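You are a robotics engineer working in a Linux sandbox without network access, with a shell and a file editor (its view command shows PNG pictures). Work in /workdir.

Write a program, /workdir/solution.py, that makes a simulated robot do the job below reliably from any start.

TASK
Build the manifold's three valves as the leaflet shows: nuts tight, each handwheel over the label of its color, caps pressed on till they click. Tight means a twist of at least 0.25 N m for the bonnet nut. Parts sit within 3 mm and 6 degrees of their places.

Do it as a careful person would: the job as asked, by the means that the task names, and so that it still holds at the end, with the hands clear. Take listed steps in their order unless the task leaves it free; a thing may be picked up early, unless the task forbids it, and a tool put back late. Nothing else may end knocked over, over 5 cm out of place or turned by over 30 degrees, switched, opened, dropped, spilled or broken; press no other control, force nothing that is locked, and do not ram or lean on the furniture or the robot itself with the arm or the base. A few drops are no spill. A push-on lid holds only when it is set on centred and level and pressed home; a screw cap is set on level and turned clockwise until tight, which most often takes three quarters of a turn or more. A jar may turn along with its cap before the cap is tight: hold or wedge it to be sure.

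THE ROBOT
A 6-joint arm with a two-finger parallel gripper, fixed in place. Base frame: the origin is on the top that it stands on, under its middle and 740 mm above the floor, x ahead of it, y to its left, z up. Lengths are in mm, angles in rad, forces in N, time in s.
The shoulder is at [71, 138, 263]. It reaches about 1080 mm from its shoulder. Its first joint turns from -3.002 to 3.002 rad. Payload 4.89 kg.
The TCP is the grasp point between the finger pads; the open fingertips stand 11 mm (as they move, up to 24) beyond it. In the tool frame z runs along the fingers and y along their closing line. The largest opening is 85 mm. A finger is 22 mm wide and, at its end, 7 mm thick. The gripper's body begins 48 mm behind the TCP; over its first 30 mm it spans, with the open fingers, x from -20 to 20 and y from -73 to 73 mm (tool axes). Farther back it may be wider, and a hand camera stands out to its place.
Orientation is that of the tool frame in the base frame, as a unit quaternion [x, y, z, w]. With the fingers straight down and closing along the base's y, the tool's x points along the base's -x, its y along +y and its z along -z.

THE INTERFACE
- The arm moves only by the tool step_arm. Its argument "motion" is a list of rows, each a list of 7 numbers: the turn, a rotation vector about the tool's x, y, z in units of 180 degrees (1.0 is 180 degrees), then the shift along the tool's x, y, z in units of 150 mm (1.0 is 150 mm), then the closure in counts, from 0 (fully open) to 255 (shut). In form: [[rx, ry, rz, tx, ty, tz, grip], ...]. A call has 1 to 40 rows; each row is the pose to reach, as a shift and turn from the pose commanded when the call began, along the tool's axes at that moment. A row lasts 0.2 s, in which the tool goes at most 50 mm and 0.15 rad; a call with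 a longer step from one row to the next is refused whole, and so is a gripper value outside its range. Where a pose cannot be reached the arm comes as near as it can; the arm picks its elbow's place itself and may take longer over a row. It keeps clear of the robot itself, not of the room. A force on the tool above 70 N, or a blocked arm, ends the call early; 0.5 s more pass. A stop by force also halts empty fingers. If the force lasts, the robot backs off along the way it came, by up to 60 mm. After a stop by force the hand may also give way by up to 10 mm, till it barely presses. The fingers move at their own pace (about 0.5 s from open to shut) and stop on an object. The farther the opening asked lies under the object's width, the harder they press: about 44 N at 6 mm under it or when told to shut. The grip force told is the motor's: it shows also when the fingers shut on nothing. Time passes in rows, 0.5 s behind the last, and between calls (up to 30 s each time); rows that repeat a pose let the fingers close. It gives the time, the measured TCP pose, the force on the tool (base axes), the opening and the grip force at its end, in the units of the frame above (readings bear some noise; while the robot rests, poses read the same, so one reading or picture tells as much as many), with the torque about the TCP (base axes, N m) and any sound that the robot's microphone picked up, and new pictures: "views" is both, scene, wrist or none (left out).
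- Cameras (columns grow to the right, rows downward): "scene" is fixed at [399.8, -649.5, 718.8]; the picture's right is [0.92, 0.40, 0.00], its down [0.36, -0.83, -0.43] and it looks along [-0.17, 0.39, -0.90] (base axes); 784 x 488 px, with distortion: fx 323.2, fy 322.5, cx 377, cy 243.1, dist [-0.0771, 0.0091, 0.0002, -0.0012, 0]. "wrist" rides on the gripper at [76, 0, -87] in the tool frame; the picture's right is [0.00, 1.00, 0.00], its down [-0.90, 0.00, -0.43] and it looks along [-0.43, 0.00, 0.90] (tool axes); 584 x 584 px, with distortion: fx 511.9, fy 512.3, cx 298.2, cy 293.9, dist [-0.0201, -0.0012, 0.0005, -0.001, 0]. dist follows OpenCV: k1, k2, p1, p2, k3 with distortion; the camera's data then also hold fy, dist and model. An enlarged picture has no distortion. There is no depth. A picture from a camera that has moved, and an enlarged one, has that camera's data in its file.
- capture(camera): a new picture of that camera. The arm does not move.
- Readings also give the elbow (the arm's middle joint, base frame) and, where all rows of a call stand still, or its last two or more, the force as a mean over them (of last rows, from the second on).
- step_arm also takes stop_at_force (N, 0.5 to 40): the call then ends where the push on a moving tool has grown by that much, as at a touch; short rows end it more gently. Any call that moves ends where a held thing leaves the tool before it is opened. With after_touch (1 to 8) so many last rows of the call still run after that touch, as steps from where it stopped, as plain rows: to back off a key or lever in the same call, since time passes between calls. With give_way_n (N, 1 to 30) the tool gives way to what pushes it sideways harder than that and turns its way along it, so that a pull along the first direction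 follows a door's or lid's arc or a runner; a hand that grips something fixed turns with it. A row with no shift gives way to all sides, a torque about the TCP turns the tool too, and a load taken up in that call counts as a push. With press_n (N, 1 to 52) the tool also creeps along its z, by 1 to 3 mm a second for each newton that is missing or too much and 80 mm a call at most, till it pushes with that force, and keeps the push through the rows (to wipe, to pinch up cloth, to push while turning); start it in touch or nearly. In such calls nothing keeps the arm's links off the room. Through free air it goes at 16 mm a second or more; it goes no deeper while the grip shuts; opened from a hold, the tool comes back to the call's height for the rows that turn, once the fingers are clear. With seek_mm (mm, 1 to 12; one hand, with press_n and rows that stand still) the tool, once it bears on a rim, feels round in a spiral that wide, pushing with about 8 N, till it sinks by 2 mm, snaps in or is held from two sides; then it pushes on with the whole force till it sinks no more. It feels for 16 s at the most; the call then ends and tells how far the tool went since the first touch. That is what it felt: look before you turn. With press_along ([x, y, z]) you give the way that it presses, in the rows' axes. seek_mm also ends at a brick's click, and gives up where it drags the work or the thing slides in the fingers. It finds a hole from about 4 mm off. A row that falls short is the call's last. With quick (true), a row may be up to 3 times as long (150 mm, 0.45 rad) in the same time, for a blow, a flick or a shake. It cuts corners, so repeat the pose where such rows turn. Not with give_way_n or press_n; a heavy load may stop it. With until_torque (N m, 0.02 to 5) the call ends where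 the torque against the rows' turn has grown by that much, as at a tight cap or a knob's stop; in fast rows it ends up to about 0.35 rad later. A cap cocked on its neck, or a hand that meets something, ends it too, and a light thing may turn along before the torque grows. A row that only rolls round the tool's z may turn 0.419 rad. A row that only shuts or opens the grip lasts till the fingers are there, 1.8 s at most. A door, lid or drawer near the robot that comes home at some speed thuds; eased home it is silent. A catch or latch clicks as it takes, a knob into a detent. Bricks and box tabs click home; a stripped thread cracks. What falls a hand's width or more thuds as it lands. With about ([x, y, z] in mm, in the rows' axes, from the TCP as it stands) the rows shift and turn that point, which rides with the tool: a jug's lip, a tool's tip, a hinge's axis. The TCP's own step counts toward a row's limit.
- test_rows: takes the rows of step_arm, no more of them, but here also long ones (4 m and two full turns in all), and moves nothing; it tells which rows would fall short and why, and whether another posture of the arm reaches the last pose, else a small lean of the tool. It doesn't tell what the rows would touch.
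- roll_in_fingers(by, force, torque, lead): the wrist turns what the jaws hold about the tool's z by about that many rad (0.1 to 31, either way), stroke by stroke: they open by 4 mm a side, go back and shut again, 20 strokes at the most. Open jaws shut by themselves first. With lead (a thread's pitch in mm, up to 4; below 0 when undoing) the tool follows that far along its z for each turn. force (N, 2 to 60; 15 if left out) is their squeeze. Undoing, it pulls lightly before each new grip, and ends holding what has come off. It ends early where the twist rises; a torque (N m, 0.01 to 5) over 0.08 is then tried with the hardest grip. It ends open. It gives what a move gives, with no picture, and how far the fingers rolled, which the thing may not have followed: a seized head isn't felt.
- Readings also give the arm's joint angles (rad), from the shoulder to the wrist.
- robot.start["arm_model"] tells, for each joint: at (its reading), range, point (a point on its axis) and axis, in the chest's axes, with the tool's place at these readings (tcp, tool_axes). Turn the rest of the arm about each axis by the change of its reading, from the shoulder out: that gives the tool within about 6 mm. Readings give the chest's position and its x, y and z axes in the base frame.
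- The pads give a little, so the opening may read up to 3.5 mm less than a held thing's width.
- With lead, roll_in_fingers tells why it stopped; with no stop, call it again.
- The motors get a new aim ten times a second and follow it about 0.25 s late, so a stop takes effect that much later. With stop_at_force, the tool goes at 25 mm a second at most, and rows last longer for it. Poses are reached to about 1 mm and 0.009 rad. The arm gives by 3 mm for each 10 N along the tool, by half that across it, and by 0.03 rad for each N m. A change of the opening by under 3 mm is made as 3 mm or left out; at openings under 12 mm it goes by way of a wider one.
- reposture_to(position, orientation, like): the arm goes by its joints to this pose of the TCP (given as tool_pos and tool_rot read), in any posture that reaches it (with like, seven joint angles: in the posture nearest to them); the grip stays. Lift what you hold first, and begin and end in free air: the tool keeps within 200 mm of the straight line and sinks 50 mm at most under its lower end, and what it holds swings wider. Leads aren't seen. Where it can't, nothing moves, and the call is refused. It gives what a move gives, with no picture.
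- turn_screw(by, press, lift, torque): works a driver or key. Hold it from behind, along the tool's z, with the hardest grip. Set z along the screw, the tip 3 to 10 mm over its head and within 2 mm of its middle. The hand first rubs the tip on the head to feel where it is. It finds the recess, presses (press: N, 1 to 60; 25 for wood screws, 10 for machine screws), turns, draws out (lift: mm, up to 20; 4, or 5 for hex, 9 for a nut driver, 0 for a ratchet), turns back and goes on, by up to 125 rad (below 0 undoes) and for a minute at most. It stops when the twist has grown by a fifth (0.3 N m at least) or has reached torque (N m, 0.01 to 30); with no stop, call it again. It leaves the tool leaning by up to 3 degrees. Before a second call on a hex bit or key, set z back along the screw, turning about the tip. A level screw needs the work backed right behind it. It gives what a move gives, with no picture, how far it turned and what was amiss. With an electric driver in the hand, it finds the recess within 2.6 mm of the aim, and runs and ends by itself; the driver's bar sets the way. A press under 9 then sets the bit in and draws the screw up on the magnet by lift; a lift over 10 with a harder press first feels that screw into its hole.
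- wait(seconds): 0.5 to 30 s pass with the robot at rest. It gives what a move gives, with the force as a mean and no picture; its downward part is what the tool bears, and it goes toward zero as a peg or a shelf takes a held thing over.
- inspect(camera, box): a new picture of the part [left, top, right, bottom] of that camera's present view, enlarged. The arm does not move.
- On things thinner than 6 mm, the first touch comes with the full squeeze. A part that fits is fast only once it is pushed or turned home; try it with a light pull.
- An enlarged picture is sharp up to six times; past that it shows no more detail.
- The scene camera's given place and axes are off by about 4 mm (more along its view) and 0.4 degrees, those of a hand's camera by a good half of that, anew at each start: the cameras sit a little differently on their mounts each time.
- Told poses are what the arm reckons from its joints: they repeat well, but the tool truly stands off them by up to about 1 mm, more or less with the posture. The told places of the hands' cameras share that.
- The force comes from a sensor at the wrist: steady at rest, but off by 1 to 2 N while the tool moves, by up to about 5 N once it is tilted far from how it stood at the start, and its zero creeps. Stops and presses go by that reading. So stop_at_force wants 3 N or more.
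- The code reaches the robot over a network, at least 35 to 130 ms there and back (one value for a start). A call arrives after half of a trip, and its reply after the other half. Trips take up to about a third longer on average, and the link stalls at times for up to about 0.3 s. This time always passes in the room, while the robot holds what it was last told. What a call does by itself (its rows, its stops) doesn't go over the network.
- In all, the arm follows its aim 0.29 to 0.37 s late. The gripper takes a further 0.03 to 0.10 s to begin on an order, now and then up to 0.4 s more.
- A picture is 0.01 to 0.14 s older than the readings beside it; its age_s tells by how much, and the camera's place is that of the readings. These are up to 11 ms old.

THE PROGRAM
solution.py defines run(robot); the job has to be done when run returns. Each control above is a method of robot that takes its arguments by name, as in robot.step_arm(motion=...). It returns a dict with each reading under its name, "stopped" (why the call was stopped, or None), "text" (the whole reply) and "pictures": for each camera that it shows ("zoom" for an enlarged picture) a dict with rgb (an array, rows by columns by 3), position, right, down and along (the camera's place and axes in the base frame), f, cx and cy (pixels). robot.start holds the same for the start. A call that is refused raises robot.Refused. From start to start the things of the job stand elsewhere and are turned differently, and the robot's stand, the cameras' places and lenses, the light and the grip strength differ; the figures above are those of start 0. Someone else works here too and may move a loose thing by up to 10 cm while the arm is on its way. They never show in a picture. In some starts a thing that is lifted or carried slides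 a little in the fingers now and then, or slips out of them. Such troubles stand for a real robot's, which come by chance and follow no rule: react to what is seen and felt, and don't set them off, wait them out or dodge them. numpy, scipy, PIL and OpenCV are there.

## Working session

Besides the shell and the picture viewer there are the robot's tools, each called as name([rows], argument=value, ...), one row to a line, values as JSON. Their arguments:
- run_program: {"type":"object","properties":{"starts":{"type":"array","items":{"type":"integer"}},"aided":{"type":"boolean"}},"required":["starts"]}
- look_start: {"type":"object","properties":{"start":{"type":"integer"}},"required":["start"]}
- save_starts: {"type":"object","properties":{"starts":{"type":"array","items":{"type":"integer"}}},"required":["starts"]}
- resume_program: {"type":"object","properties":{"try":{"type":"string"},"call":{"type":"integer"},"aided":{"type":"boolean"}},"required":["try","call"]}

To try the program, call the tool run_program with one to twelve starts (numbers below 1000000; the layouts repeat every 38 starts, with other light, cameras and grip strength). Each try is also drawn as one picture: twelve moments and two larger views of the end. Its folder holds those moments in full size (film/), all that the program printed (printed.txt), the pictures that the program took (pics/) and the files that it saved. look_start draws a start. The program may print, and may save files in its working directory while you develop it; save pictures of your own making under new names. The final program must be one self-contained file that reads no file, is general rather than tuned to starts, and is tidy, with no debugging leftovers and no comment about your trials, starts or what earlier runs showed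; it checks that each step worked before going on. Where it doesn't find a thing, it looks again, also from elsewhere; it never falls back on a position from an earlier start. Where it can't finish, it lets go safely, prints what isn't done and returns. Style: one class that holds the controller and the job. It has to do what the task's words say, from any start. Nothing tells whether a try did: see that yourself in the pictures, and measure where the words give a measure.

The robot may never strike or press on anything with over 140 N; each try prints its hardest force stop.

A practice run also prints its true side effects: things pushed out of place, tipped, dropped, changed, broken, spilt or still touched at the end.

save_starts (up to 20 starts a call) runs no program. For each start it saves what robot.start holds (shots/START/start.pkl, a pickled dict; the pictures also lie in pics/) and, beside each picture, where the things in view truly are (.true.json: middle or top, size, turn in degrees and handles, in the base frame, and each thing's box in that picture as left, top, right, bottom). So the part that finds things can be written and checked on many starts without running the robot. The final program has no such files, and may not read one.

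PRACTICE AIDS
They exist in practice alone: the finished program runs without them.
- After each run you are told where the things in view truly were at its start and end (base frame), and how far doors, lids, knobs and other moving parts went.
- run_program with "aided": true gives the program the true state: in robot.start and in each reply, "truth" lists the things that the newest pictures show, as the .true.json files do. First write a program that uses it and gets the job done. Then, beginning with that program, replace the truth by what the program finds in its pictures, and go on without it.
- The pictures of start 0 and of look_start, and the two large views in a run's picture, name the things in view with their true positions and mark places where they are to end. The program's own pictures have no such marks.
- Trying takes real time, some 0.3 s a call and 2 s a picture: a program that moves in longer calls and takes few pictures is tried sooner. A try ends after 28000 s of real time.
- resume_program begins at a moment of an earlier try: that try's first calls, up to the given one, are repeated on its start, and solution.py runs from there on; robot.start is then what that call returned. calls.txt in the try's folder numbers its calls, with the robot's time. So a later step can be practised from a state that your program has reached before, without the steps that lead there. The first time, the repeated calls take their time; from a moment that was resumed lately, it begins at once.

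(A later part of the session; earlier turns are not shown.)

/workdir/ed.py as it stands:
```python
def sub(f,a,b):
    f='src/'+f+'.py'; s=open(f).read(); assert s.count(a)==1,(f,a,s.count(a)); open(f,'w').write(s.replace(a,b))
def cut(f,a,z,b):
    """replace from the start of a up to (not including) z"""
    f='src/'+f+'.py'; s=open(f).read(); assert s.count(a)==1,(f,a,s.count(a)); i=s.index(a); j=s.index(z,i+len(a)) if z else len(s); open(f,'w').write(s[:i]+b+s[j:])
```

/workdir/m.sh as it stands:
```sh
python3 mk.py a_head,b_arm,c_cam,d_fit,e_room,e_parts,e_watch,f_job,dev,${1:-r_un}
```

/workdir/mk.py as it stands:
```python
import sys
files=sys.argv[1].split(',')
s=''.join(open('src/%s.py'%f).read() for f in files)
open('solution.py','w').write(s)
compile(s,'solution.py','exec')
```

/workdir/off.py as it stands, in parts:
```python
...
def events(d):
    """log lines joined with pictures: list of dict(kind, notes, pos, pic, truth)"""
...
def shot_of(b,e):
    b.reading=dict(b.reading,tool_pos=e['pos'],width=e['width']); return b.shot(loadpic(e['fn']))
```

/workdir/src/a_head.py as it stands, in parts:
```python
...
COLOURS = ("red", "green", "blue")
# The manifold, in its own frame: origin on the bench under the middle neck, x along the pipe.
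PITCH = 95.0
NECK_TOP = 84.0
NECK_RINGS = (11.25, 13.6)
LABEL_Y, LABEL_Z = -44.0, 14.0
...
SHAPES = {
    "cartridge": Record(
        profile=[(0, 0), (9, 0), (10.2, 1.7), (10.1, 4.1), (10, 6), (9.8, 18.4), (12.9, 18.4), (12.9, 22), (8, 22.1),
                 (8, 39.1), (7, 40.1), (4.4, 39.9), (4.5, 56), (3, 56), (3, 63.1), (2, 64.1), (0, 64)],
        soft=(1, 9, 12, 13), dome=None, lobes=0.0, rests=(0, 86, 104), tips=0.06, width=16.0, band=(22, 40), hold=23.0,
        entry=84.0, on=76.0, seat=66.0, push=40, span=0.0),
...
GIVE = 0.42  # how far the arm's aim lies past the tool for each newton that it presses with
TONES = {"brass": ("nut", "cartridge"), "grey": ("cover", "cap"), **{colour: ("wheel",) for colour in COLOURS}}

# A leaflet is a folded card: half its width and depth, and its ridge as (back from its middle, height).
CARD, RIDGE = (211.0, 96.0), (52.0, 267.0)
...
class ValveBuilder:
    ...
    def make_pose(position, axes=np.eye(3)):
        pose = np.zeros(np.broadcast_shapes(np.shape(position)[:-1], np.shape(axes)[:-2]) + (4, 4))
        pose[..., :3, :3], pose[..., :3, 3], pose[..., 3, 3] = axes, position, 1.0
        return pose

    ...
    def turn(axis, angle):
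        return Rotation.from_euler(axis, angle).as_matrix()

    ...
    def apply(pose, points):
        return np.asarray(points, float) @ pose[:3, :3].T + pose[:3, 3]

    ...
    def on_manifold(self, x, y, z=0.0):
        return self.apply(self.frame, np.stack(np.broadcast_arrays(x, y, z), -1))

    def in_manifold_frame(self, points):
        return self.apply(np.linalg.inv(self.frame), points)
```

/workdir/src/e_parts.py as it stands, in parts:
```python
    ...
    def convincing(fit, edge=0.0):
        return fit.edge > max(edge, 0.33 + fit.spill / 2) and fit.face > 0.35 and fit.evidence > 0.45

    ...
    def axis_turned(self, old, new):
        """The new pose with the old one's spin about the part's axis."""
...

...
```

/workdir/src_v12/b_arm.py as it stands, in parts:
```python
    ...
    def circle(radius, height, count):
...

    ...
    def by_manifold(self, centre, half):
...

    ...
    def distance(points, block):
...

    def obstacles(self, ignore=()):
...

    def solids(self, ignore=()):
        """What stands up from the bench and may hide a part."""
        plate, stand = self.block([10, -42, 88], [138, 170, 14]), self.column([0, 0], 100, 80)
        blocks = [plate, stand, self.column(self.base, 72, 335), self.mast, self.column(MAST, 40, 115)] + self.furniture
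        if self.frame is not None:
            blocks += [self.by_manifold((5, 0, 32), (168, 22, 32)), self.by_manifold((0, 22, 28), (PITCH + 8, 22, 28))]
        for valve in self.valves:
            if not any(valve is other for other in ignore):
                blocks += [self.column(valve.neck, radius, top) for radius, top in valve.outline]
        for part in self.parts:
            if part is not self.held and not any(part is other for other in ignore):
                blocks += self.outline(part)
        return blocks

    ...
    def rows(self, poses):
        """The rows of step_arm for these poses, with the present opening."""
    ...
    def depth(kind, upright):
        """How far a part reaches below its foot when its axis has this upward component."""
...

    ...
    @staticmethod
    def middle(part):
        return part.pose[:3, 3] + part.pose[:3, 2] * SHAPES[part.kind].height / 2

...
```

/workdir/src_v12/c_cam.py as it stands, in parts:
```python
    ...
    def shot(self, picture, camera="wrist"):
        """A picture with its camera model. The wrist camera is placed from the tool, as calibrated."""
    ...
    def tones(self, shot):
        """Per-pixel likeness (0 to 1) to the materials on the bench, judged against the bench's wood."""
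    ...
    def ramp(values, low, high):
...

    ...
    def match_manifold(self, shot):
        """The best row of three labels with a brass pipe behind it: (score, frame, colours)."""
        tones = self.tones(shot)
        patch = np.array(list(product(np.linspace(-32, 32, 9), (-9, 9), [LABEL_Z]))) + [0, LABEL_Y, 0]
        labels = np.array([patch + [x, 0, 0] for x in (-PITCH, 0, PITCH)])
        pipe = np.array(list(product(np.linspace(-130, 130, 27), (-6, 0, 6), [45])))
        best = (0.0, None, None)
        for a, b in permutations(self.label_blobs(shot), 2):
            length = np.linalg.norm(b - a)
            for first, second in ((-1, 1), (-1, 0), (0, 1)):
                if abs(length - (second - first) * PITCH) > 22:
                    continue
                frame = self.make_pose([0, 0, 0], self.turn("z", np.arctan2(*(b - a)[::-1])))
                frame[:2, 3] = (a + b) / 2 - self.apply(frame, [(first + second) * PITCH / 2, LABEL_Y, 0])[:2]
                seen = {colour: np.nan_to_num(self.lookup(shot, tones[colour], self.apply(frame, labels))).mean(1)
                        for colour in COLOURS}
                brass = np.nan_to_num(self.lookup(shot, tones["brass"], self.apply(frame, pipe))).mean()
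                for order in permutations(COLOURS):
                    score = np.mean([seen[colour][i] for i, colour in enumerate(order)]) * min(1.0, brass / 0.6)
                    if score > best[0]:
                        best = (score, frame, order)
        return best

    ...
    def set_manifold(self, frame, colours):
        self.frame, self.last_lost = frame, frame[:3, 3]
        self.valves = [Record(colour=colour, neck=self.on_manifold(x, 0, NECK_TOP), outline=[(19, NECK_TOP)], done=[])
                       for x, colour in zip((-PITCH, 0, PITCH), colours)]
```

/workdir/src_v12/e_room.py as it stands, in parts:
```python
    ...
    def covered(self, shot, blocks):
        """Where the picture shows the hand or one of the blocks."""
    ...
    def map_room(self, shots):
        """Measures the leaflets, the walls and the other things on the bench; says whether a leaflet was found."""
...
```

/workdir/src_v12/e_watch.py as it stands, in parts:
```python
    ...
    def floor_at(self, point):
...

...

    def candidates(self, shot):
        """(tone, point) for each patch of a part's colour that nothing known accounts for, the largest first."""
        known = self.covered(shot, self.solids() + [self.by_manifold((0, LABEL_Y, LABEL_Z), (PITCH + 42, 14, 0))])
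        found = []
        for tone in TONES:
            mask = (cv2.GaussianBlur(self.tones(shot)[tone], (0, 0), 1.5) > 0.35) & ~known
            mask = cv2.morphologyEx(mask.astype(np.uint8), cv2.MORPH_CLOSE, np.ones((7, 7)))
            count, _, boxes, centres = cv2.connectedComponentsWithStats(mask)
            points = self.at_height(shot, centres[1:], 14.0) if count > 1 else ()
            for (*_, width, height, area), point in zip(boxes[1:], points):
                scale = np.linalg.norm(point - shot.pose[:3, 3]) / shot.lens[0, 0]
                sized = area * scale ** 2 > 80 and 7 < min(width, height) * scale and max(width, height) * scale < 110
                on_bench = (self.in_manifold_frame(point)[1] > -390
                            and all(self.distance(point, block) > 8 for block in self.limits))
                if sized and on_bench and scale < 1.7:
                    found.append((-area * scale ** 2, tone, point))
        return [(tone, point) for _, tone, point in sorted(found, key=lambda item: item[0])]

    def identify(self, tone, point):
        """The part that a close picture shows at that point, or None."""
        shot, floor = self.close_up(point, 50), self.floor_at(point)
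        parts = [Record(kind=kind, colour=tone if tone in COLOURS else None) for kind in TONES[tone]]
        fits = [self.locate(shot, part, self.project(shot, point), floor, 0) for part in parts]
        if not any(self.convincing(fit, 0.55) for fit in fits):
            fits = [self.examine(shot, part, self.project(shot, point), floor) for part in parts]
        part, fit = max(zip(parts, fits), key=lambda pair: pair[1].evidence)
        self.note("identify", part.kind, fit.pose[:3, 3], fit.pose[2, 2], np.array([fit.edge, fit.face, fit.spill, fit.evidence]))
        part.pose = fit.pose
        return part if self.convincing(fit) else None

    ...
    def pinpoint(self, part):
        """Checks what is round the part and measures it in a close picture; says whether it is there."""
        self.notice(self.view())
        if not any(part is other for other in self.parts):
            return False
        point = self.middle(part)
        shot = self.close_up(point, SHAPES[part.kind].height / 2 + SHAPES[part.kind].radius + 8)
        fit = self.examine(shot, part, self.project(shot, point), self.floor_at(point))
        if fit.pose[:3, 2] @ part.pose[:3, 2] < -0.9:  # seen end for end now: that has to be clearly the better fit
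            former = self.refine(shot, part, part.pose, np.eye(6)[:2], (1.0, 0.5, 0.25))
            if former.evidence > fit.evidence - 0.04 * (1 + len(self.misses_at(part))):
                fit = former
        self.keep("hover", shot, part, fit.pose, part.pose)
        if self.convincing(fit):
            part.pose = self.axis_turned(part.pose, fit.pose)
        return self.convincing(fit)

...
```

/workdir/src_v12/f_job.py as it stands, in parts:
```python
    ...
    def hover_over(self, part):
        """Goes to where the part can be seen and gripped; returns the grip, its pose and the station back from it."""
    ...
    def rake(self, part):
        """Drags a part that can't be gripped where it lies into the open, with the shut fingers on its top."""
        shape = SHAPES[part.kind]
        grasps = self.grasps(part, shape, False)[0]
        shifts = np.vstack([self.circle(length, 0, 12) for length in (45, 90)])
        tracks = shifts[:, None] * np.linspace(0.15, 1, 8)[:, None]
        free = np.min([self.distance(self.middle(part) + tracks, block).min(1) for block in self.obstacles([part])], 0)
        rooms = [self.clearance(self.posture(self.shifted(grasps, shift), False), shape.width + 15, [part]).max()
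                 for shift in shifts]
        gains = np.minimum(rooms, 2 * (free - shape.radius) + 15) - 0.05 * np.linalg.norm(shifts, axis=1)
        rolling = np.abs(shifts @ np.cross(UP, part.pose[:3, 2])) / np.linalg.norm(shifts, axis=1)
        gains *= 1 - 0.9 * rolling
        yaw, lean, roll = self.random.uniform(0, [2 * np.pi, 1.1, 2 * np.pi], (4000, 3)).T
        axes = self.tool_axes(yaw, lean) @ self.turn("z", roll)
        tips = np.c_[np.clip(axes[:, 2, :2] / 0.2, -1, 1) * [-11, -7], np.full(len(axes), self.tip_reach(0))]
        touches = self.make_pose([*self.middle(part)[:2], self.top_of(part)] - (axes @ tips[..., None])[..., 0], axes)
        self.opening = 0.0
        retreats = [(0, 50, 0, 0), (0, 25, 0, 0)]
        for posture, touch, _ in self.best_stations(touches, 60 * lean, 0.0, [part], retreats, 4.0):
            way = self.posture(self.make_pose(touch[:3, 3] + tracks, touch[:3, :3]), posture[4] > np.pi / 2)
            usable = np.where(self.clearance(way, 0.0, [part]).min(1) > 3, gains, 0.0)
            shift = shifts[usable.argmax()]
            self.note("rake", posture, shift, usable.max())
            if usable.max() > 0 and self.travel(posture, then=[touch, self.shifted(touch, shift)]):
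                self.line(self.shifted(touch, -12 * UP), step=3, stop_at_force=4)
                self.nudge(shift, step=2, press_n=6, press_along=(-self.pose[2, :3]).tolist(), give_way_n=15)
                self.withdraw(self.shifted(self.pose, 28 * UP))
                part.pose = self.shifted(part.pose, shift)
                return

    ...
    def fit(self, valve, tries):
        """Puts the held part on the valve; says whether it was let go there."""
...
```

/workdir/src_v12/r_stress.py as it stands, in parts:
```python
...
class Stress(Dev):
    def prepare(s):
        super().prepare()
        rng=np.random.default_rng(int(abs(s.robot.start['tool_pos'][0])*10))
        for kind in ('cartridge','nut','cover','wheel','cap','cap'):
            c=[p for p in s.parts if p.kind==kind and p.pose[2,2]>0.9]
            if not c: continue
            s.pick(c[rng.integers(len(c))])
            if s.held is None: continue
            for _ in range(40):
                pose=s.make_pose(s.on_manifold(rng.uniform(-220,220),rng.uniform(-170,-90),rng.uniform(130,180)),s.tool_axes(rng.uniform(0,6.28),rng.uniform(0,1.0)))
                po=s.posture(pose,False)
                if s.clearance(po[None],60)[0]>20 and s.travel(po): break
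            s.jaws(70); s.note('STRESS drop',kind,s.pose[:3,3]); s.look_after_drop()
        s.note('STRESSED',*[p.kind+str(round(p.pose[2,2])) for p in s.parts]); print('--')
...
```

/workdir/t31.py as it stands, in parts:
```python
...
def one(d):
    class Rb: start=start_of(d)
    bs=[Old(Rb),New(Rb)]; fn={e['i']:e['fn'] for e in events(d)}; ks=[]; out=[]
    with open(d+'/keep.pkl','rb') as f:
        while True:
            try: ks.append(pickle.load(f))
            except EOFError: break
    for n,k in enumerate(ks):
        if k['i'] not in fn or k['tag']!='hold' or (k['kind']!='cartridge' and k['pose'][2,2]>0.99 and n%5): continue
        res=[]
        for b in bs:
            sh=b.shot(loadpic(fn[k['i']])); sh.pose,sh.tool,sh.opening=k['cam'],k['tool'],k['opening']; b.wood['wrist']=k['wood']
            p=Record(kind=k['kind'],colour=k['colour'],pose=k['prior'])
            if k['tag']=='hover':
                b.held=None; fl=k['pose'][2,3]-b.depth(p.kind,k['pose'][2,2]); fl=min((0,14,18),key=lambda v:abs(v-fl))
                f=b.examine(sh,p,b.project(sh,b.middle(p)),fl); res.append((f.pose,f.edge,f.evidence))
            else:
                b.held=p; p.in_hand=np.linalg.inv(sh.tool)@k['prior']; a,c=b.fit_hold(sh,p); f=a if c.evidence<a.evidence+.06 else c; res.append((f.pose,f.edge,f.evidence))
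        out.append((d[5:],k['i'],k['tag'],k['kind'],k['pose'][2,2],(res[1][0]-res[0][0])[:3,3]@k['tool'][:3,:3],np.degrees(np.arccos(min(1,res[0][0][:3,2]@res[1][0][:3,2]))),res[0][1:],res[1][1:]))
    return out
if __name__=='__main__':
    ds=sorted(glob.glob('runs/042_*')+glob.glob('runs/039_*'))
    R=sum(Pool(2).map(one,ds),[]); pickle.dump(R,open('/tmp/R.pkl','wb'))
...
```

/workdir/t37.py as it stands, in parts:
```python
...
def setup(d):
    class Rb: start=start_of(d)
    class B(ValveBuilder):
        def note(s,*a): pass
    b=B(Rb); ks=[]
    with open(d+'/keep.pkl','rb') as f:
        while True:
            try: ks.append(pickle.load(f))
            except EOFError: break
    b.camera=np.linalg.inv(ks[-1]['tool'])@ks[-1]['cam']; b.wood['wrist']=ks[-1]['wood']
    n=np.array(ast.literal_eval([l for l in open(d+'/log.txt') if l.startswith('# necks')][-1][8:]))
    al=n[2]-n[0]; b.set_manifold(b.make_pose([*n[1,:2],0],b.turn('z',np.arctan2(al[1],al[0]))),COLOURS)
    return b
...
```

```bash
cd /workdir && cat > /tmp/e.py <<'E'
from ed import *
cut('e_watch','''    def candidates(self, shot):''','''            mask = cv2.morphologyEx(mask''','''    def labelling(self, shot, tone):
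        """Where the labels or their white print show in that tone; a solid white patch is something that lies there."""
        mask = self.covered(shot, [self.by_manifold((x, LABEL_Y, LABEL_Z), (42, 14, 0))
                                   for x, valve in zip(NECKS, self.valves) if tone in (valve.colour, "grey")])
        if tone == "grey":
            white = self.ramp(-np.hypot(shot.warm - WHITE[0], shot.cool - WHITE[1]), -0.2, -0.12)
            blur = 3 * shot.lens[0, 0] / np.linalg.norm(self.frame[:3, 3] - shot.pose[:3, 3])
            mask &= cv2.dilate(cv2.GaussianBlur(white, (0, 0), blur), np.ones((5, 5))) < 0.7
        return mask

    def candidates(self, shot):
        """(tone, point) for each patch of a part's colour that nothing known accounts for, the largest first."""
        known, found = self.covered(shot, self.solids()), []
        for tone, likeness in self.tones(shot).items():
            mask = (cv2.GaussianBlur(likeness, (0, 0), 1.5) > 0.35) & ~known & ~self.labelling(shot, tone)
''')
sub('a_head','PITCH = 95.0\n','PITCH = 95.0\nNECKS = (-PITCH, 0.0, PITCH)\n')
sub('a_head','''# A leaflet is a folded''','''WHITE = (-0.19, 0.28)  # how much warmer and how much cooler than the bench's wood a white thing looks

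# A leaflet is a folded''')
sub('a_head','''for colour in COLOURS}}

WHITE''','''for colour in COLOURS}}
WHITE''')
sub('c_cam','for x in (-PITCH, 0, PITCH)])','for x in NECKS])')
sub('c_cam','zip((-PITCH, 0, PITCH), colours)','zip(NECKS, colours)')
sub('b_arm','''            blocks += [self.by_manifold((5, 0, 32), (168, 22, 32)), self.by_manifold((0, 22, 28), (PITCH + 8, 22, 28))]
''','''            blocks.append(self.by_manifold((5, 0, 32), (168, 22, 32)))
            blocks += [self.by_manifold((x, 22, 28), (10, 22, 28)) for x in NECKS]
''')
sub('f_job','''        free = np.min([self.distance(self.middle(part) + tracks, block).min(1) for block in self.obstacles([part])], 0)
''','''        blocks = self.limits + self.solids([part]) + ([] if self.floor_at(self.middle(part)) else self.floors)
        free = np.min([self.distance(self.middle(part) + tracks, block).min(1) for block in blocks], 0)
''')
sub('e_watch','''        part.pose = fit.pose
        return part if''','''        part.pose, part.evidence = fit.pose, fit.evidence
        return part if''')
sub('e_watch','''                fit = former
''','''                fit = former
            elif fit.evidence < part.evidence - 0.25 and np.linalg.norm(self.middle(part, fit.pose) - point) < 8:
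                return True
''')
sub('e_watch','''            part.pose = self.axis_turned(part.pose, fit.pose)
        return self.convincing(fit)''','''            part.pose, part.evidence = self.axis_turned(part.pose, fit.pose), fit.evidence
        return self.convincing(fit)''')
sub('b_arm','''    def middle(part):
        return part.pose[:3, 3] + part.pose[:3, 2] * SHAPES[part.kind].height / 2''','''    def middle(part, pose=None):
        pose = part.pose if pose is None else pose
        return pose[:3, 3] + pose[:3, 2] * SHAPES[part.kind].height / 2''')
E
PYTHONPATH=. python3 /tmp/e.py && sed -n '/def pinpoint/,/def look_for/p' src/e_watch.py
cat > t39.py <<'E'
from t37 import *
for d in sys.argv[1:]:
    d='runs/'+d; b=setup(d); rows=[]; n=0
    for e in events(d):
        if 'zoom' in e['fn']: continue
        for v in b.valves: v.outline=[(19,84)]+[(s.radius,s.seat+s.height) for s in SHAPES.values()]*(e['i']>90)
        sh=shot_of(b,e); n+=1
        for t,p in b.candidates(sh):
            q=b.in_manifold_frame(p)
            if abs(q[0])<165 and abs(q[1])<66: rows.append('%d:%s(%d,%d)'%(e['i'],t,q[0],q[1]))
    print(d,n,' '.join(rows))
E
python3 t39.py 048_start23 048_start31 049_start76 049_start80 049_start86 049_start84 049_start87
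```

```text
    def pinpoint(self, part):
        """Checks what is round the part and measures it in a close picture; says whether it is there."""
        self.notice(self.view())
        if not any(part is other for other in self.parts):
            return False
        point = self.middle(part)
        shot = self.close_up(point, SHAPES[part.kind].height / 2 + SHAPES[part.kind].radius + 8)
        fit = self.examine(shot, part, self.project(shot, point), self.floor_at(point))
        if fit.pose[:3, 2] @ part.pose[:3, 2] < -0.9:  # seen end for end now: that has to be clearly the better fit
            former = self.refine(shot, part, part.pose, np.eye(6)[:2], (1.0, 0.5, 0.25))
            if former.evidence > fit.evidence - 0.04 * (1 + len(self.misses_at(part))):
                fit = former
            elif fit.evidence < part.evidence - 0.25 and np.linalg.norm(self.middle(part, fit.pose) - point) < 8:
                return True
        self.keep("hover", shot, part, fit.pose, part.pose)
        if self.convincing(fit):
            part.pose, part.evidence = self.axis_turned(part.pose, fit.pose), fit.evidence
        return self.convincing(fit)

    def look_for(self, part):
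runs/048_start23 97 2:red(0,-41) 2:green(95,-41) 2:blue(-94,-42) 4:green(93,-43) 4:red(25,-43) 8:red(1,-50) 8:green(94,-50) 8:blue(-92,-50) 12:blue(-121,-44) 12:grey(-148,50) 14:green(96,-43) 14:red(1,-43) 14:blue(-94,-43) 56:green(94,-43) 56:red(25,-45) 67:green(93,-50) 67:red(0,-50) 67:blue(-93,-50) 75:grey(-148,-51) 79:blue(-121,-44) 79:grey(-148,49) 84:green(95,-43) 84:red(1,-43) 84:blue(-93,-43) 88:red(19,-48) 88:blue(-106,-48) 88:green(62,-51) 99:red(0,-44) 99:blue(-93,-44) 99:green(95,-44) 114:blue(-96,-44) 114:red(-1,-49) 114:green(63,-49) 129:green(95,-45) 145:red(0,-43) 145:green(94,-43) 145:blue(-69,-44) 150:green(114,-47) 150:red(-22,-48) 150:red(29,-46) 150:blue(-62,-46) 150:green(62,-46) 162:green(94,-43) 162:blue(-95,-43) 162:red(-5,-44) 162:grey(20,-40) 165:green(108,-46) 176:blue(-96,-44) 176:red(-9,-45) 176:grey(25,-41) 265:blue(-104,-47) 408:blue(-97,-43) 438:green(96,-47) 438:red(34,-45) 481:green(121,-44) 542:blue(-95,-44) 542:red(-8,-46) 542:grey(20,-45) 561:blue(-95,-44) 561:red(-9,-46) 591:green(93,-44) 591:red(31,-46) 591:grey(23,-41) 595:blue(-111,-49) 613:blue(-94,-44) 613:red(-21,-46) 635:blue(-113,-51) 635:grey(-149,-51) 635:grey(-148,51) 647:blue(-95,-44) 647:red(-30,-44) 651:green(94,-44) 651:red(-4,-45) 651:blue(-82,-44) 651:grey(18,-40) 653:grey(-150,52) 665:green(75,-49) 665:blue(-73,-49) 678:blue(-94,-45) 678:red(-22,-44) 692:blue(-105,-47) 712:green(90,-45) 712:blue(-92,-45) 712:red(-13,-46) 712:grey(21,-44) 712:red(31,-44)
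runs/048_start31 102 2:red(0,-43) 2:green(93,-43) 2:blue(-92,-43) 4:green(112,-45) 8:red(0,-49) 8:blue(-92,-49) 8:green(82,-49) 12:blue(-126,-37) 12:grey(-149,50) 14:red(0,-43) 14:green(93,-43) 14:blue(-93,-43) 56:green(95,-44) 56:red(18,-44) 69:red(0,-50) 69:blue(-92,-49) 69:green(68,-49) 79:grey(-149,50) 83:red(0,-43) 83:green(93,-43) 83:blue(-93,-43) 85:blue(-93,-43) 97:green(94,-45) 97:blue(-71,-46) 111:red(0,-44) 111:green(93,-44) 111:blue(-93,-44) 131:red(0,-44) 131:green(93,-43) 131:blue(-93,-44) 147:red(0,-44) 147:green(93,-44) 147:blue(-93,-44) 161:green(94,-43) 161:red(11,-40) 178:red(0,-44) 178:blue(-94,-44) 178:green(91,-48) 178:grey(-49,51) 180:grey(-48,40) 213:red(0,-45) 213:blue(-80,-45) 213:green(73,-47) 260:red(-3,-47) 260:green(79,-48) 260:blue(-121,-52) 344:blue(-89,-48) 344:green(73,-49) 344:red(-21,-49) 386:red(-18,-45) 386:blue(-67,-45) 390:green(89,-45) 431:blue(-94,-44) 431:red(-14,-45) 467:red(0,-44) 467:blue(-93,-44) 467:green(70,-44) 509:red(-23,-44) 509:blue(-73,-45) 511:red(4,-44) 513:blue(-106,-50) 526:grey(-47,39) 528:red(1,-43) 528:green(96,-44) 545:red(0,-43) 545:green(95,-43) 545:blue(-93,-43) 545:grey(-47,43) 549:grey(-46,39) 554:green(107,-50) 556:red(7,-47) 556:green(116,-49) 558:red(1,-45) 558:green(96,-45) 558:blue(-85,-45) 566:red(0,-43) 566:green(95,-43) 566:blue(-80,-44) 568:blue(-95,-44) 568:red(-20,-45) 583:green(79,-49) 583:red(-22,-50) 583:grey(-42,42) 585:blue(-102,-45) 585:grey(-42,39) 611:grey(-47,38) 611:grey(-148,51) 671:red(0,-44) 671:green(87,-46) 671:blue(-94,-44) 688:red(0,-44) 688:green(87,-46) 688:blue(-93,-44) 715:red(0,-45) 715:green(91,-45) 715:blue(-90,-45) 715:grey(-49,39)
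runs/049_start76 33 3:red(0,-42) 3:green(96,-42) 3:blue(-92,-43) 5:red(3,-43) 5:green(96,-43) 9:red(0,-49) 9:green(83,-49) 9:blue(-94,-49) 15:red(0,-43) 15:green(94,-43) 15:blue(-93,-43) 57:green(97,-43) 57:red(19,-44) 70:red(0,-48) 70:blue(-92,-49) 70:green(69,-48) 84:red(0,-43) 84:green(94,-43) 84:blue(-93,-43) 86:blue(-112,-45) 108:green(95,-46) 108:blue(-78,-45) 108:red(-25,-49) 108:red(33,-45) 236:green(67,-52) 275:green(126,-48) 329:red(-13,-45) 329:blue(-93,-44) 366:red(-8,-44) 366:blue(-93,-44) 410:red(-14,-49) 410:blue(-65,-46) 461:red(0,-45) 461:green(90,-45) 461:blue(-89,-45)
runs/049_start80 33 2:red(0,-44) 2:green(93,-43) 2:blue(-94,-44) 4:green(109,-45) 8:red(0,-50) 8:green(83,-50) 8:blue(-95,-50) 10:grey(-150,-49) 12:grey(-149,50) 14:red(0,-44) 14:green(93,-44) 14:blue(-93,-44) 56:green(96,-44) 56:red(18,-44) 69:red(0,-50) 69:blue(-94,-50) 69:green(68,-49) 78:grey(-149,50) 85:red(0,-44) 85:green(94,-44) 85:blue(-92,-44) 87:red(5,-45) 87:green(75,-45) 87:blue(-71,-43) 181:blue(-122,-50) 310:red(0,-44) 310:green(93,-44) 310:blue(-93,-44) 348:red(1,-44) 348:green(93,-44) 370:green(120,-37) 458:red(0,-45) 458:green(91,-45) 458:blue(-90,-45)
runs/049_start86 35 2:red(0,-45) 2:green(94,-45) 2:blue(-96,-46) 2:grey(147,49) 2:grey(-149,49) 4:green(96,-44) 4:red(10,-44) 4:grey(149,50) 8:red(0,-49) 8:blue(-93,-49) 8:green(74,-48) 10:grey(-147,48) 12:blue(-124,-48) 12:grey(-150,49) 14:red(0,-43) 14:green(92,-43) 14:blue(-93,-43) 14:grey(147,51) 14:grey(-149,50) 56:green(95,-44) 56:red(20,-44) 69:red(0,-49) 69:green(93,-49) 69:blue(-93,-49) 75:grey(-149,50) 80:blue(-125,-49) 80:grey(-150,49) 86:red(0,-43) 86:green(92,-43) 86:blue(-93,-43) 86:grey(147,50) 86:grey(-149,51) 113:blue(-100,-47) 197:green(109,-47) 245:red(-1,-44) 245:blue(-95,-44) 245:green(61,-51) 275:red(-9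,-54) 317:green(102,-52) 437:blue(-100,-46) 437:green(126,-50) 488:green(91,-45) 488:red(0,-45) 488:blue(-91,-45)
runs/049_start84 33 2:red(0,-43) 2:green(94,-43) 2:blue(-91,-43) 4:green(109,-43) 8:red(0,-49) 8:green(93,-49) 8:blue(-84,-50) 14:red(0,-44) 14:green(94,-44) 14:blue(-93,-44) 56:green(94,-44) 56:red(18,-44) 67:red(0,-50) 67:blue(-93,-50) 67:green(74,-49) 81:red(0,-44) 81:green(94,-44) 81:blue(-92,-44) 220:blue(-93,-45) 220:red(-20,-44) 271:green(121,-37) 309:red(16,-51) 309:green(79,-50) 345:red(0,-45) 345:blue(-92,-44) 348:red(-5,-54) 411:green(74,-50) 411:blue(-87,-53) 459:red(0,-45) 459:green(89,-44) 459:blue(-89,-45)
runs/049_start87 35 2:green(95,-42) 2:red(0,-42) 2:blue(-92,-42) 4:green(95,-43) 4:red(11,-43) 8:red(0,-49) 8:green(92,-49) 8:blue(-93,-49) 10:grey(-151,-49) 10:grey(-150,52) 12:blue(-125,-39) 14:red(0,-42) 14:green(94,-42) 14:blue(-92,-43) 56:red(9,-43) 56:green(95,-43) 66:red(0,-49) 66:green(94,-49) 66:blue(-93,-49) 74:grey(-149,-50) 74:grey(-149,52) 81:blue(-126,-38) 81:grey(-149,51) 86:red(0,-42) 86:green(93,-42) 86:blue(-92,-43) 110:red(3,-45) 110:blue(-85,-45) 132:blue(-119,-49) 238:red(0,-50) 238:green(110,-50) 271:red(-6,-44) 271:blue(-93,-44) 274:green(97,-51) 329:red(0,-44) 329:blue(-93,-44) 329:green(66,-43) 367:blue(-94,-44) 367:red(-27,-44) 478:red(0,-45) 478:green(91,-45) 478:blue(-88,-45)
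```

```bash
cd /workdir && sed -i "s/al\[0\]))),COLOURS)/al[0]))),('blue','red','green'))/" t37.py && sed -i 's/if abs(q\[0\])<165/if abs(q[0])<140/' t39.py && python3 t39.py 048_start23 048_start31 049_start76 049_start80 049_start86 049_start84 049_start87 049_start83 049_start79 | cut -c1-400
```

```text
runs/048_start23 97 162:grey(20,-40) 176:grey(25,-41) 542:grey(20,-45) 591:grey(23,-41) 651:grey(18,-40) 712:grey(21,-44)
runs/048_start31 102 178:grey(-49,51) 180:grey(-48,40) 526:grey(-47,39) 545:grey(-47,43) 549:grey(-46,39) 583:grey(-42,42) 585:grey(-42,39) 611:grey(-47,38) 715:grey(-49,39)
runs/049_start76 33 
runs/049_start80 33 
runs/049_start86 35 
runs/049_start84 33 
runs/049_start87 35 
runs/049_start83 35 
runs/049_start79 39 
```

```bash
cd /workdir && cat > t40.py <<'E'
from t37 import *
from multiprocessing import Pool
def one(d):
    d='runs/'+d; b=setup(d); rng=np.random.default_rng(1)
    shots=[shot_of(b,e) for e in events(d) if 'zoom' not in e['fn'] and e['i']<16]
    b.reading=b.robot.start
    assert b.map_room(shots)
    out=[]
    class Done(Exception): pass
    def travel(*a,**k): raise Done
    b.travel=travel
    for n in range(25):
        kind=list(SHAPES)[n%5]; sh=SHAPES[kind]
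        for v in b.valves: v.outline=[(19,84)]+[(s.radius,s.seat+s.height) for s in list(SHAPES.values())[:n%5+(rng.random()<.5)]]
        for _ in range(500):
            tilt=rng.choice(sh.rests if kind!='cartridge' else (86,104))
            ax=b.turn('z',rng.uniform(0,6.28))@b.turn('y',np.radians(tilt))
            x,y=rng.uniform(-160,160),rng.uniform(-62,62)
            mid=b.on_manifold(x,y,14+b.depth(kind,ax[2,2])+sh.height/2*ax[2,2])
            p=Record(kind=kind,colour=None,pose=b.make_pose(mid-sh.height/2*ax[:,2],ax))
            pts=b.apply(p.pose,np.vstack([b.circle(r,h,12) for r,h in sh.profile])); b.parts=[]
            if min(b.distance(pts,k).min() for k in b.solids())>-4: break
        b.parts=[p]; r='none'
        try: b.hover_over(p)
        except Done: r='grip'
        if r=='none':
            try: b.rake(p)
            except Done: r='rake'
        out.append((d[5:],kind,int(tilt),round(x),round(y),r))
    return out
R=sum(Pool(2).map(one,sys.argv[1:]),[])
from collections import Counter
print(sorted(Counter((r[1],'front' if r[4]<0 else 'back',r[5]) for r in R).items()))
print([r for r in R if r[5]=='none'])
E
time python3 t40.py 048_start23 048_start31 049_start78 049_start86
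```

```text
[(('cap', 'back', 'grip'), 9), (('cap', 'back', 'none'), 3), (('cap', 'back', 'rake'), 2), (('cap', 'front', 'grip'), 4), (('cap', 'front', 'none'), 2), (('cartridge', 'back', 'grip'), 9), (('cartridge', 'back', 'rake'), 1), (('cartridge', 'front', 'grip'), 8), (('cartridge', 'front', 'rake'), 2), (('cover', 'back', 'rake'), 2), (('cover', 'front', 'grip'), 18), (('nut', 'back', 'grip'), 4), (('nut', 'front', 'grip'), 13), (('nut', 'front', 'rake'), 3), (('wheel', 'back', 'grip'), 2), (('wheel', 'back', 'rake'), 1), (('wheel', 'front', 'grip'), 13), (('wheel', 'front', 'rake'), 4)]
[('048_start23', 'cap', 0, 47, 27, 'none'), ('048_start31', 'cap', 0, -120, 29, 'none'), ('048_start31', 'cap', 0, 70, -28, 'none'), ('049_start78', 'cap', 0, -120, 29, 'none'), ('049_start78', 'cap', 0, 70, -28, 'none')]
real	2m16.203s
user	4m8.618s
sys	0m9.592s
```

```bash
cd /workdir && sed -e "s/k\['tag'\]!='hold' or (k\['kind'\]!='cartridge' and k\['pose'\]\[2,2\]>0.99 and n%5)/k['tag']!='hover'/" -e "s/glob.glob('runs\/042_\*')+glob.glob('runs\/039_\*')/glob.glob('runs\/049_*')+glob.glob('runs\/048_*')/" t31.py > t41.py && time timeout 570 python3 t41.py src_v12
```

```text
hover cartridge up 68 mean [0. 0. 0.] p90 0.0 [0.6  0.84] [0.6  0.84]
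hover cartridge lying 45 mean [0. 0. 0.] p90 0.0 [0.55 0.82] [0.55 0.82]
hover nut up 77 mean [0. 0. 0.] p90 0.0 [0.65 0.95] [0.65 0.95]
hover nut lying 13 mean [0. 0. 0.] p90 0.0 [0.54 0.82] [0.58 0.86]
hover cover up 80 mean [0. 0. 0.] p90 0.0 [0.76 1.  ] [0.76 1.  ]
hover cover lying 4 mean [0. 0. 0.] p90 0.0 [0.68 0.91] [0.68 0.91]
hover wheel up 86 mean [0. 0. 0.] p90 0.0 [0.66 0.97] [0.66 0.97]
hover wheel lying 1 mean [0. 0. 0.] p90 0.0 [0.52 0.79] [0.52 0.79]
hover cap up 74 mean [0. 0. 0.] p90 0.0 [0.85 0.89] [0.85 0.89]
hover cap lying 20 mean [0. 0. 0.] p90 0.0 [0.74 0.82] [0.74 0.82]
048_start36 508 hover nut 0.0 [-6.   0.1 10.5] 62 [0.12 0.41] [0.64 0.94]
real	5m37.042s
user	10m51.176s
sys	0m10.676s
```

```bash
cd /workdir && sed -i 's/rng.uniform(-170,-90),rng.uniform(130,180)/rng.uniform(-150,10),rng.uniform(130,180)/' src/r_stress.py && sh m.sh r_stress && python3 -c "import solution" && cp -r src src_v13
```

```text
(no output)
```

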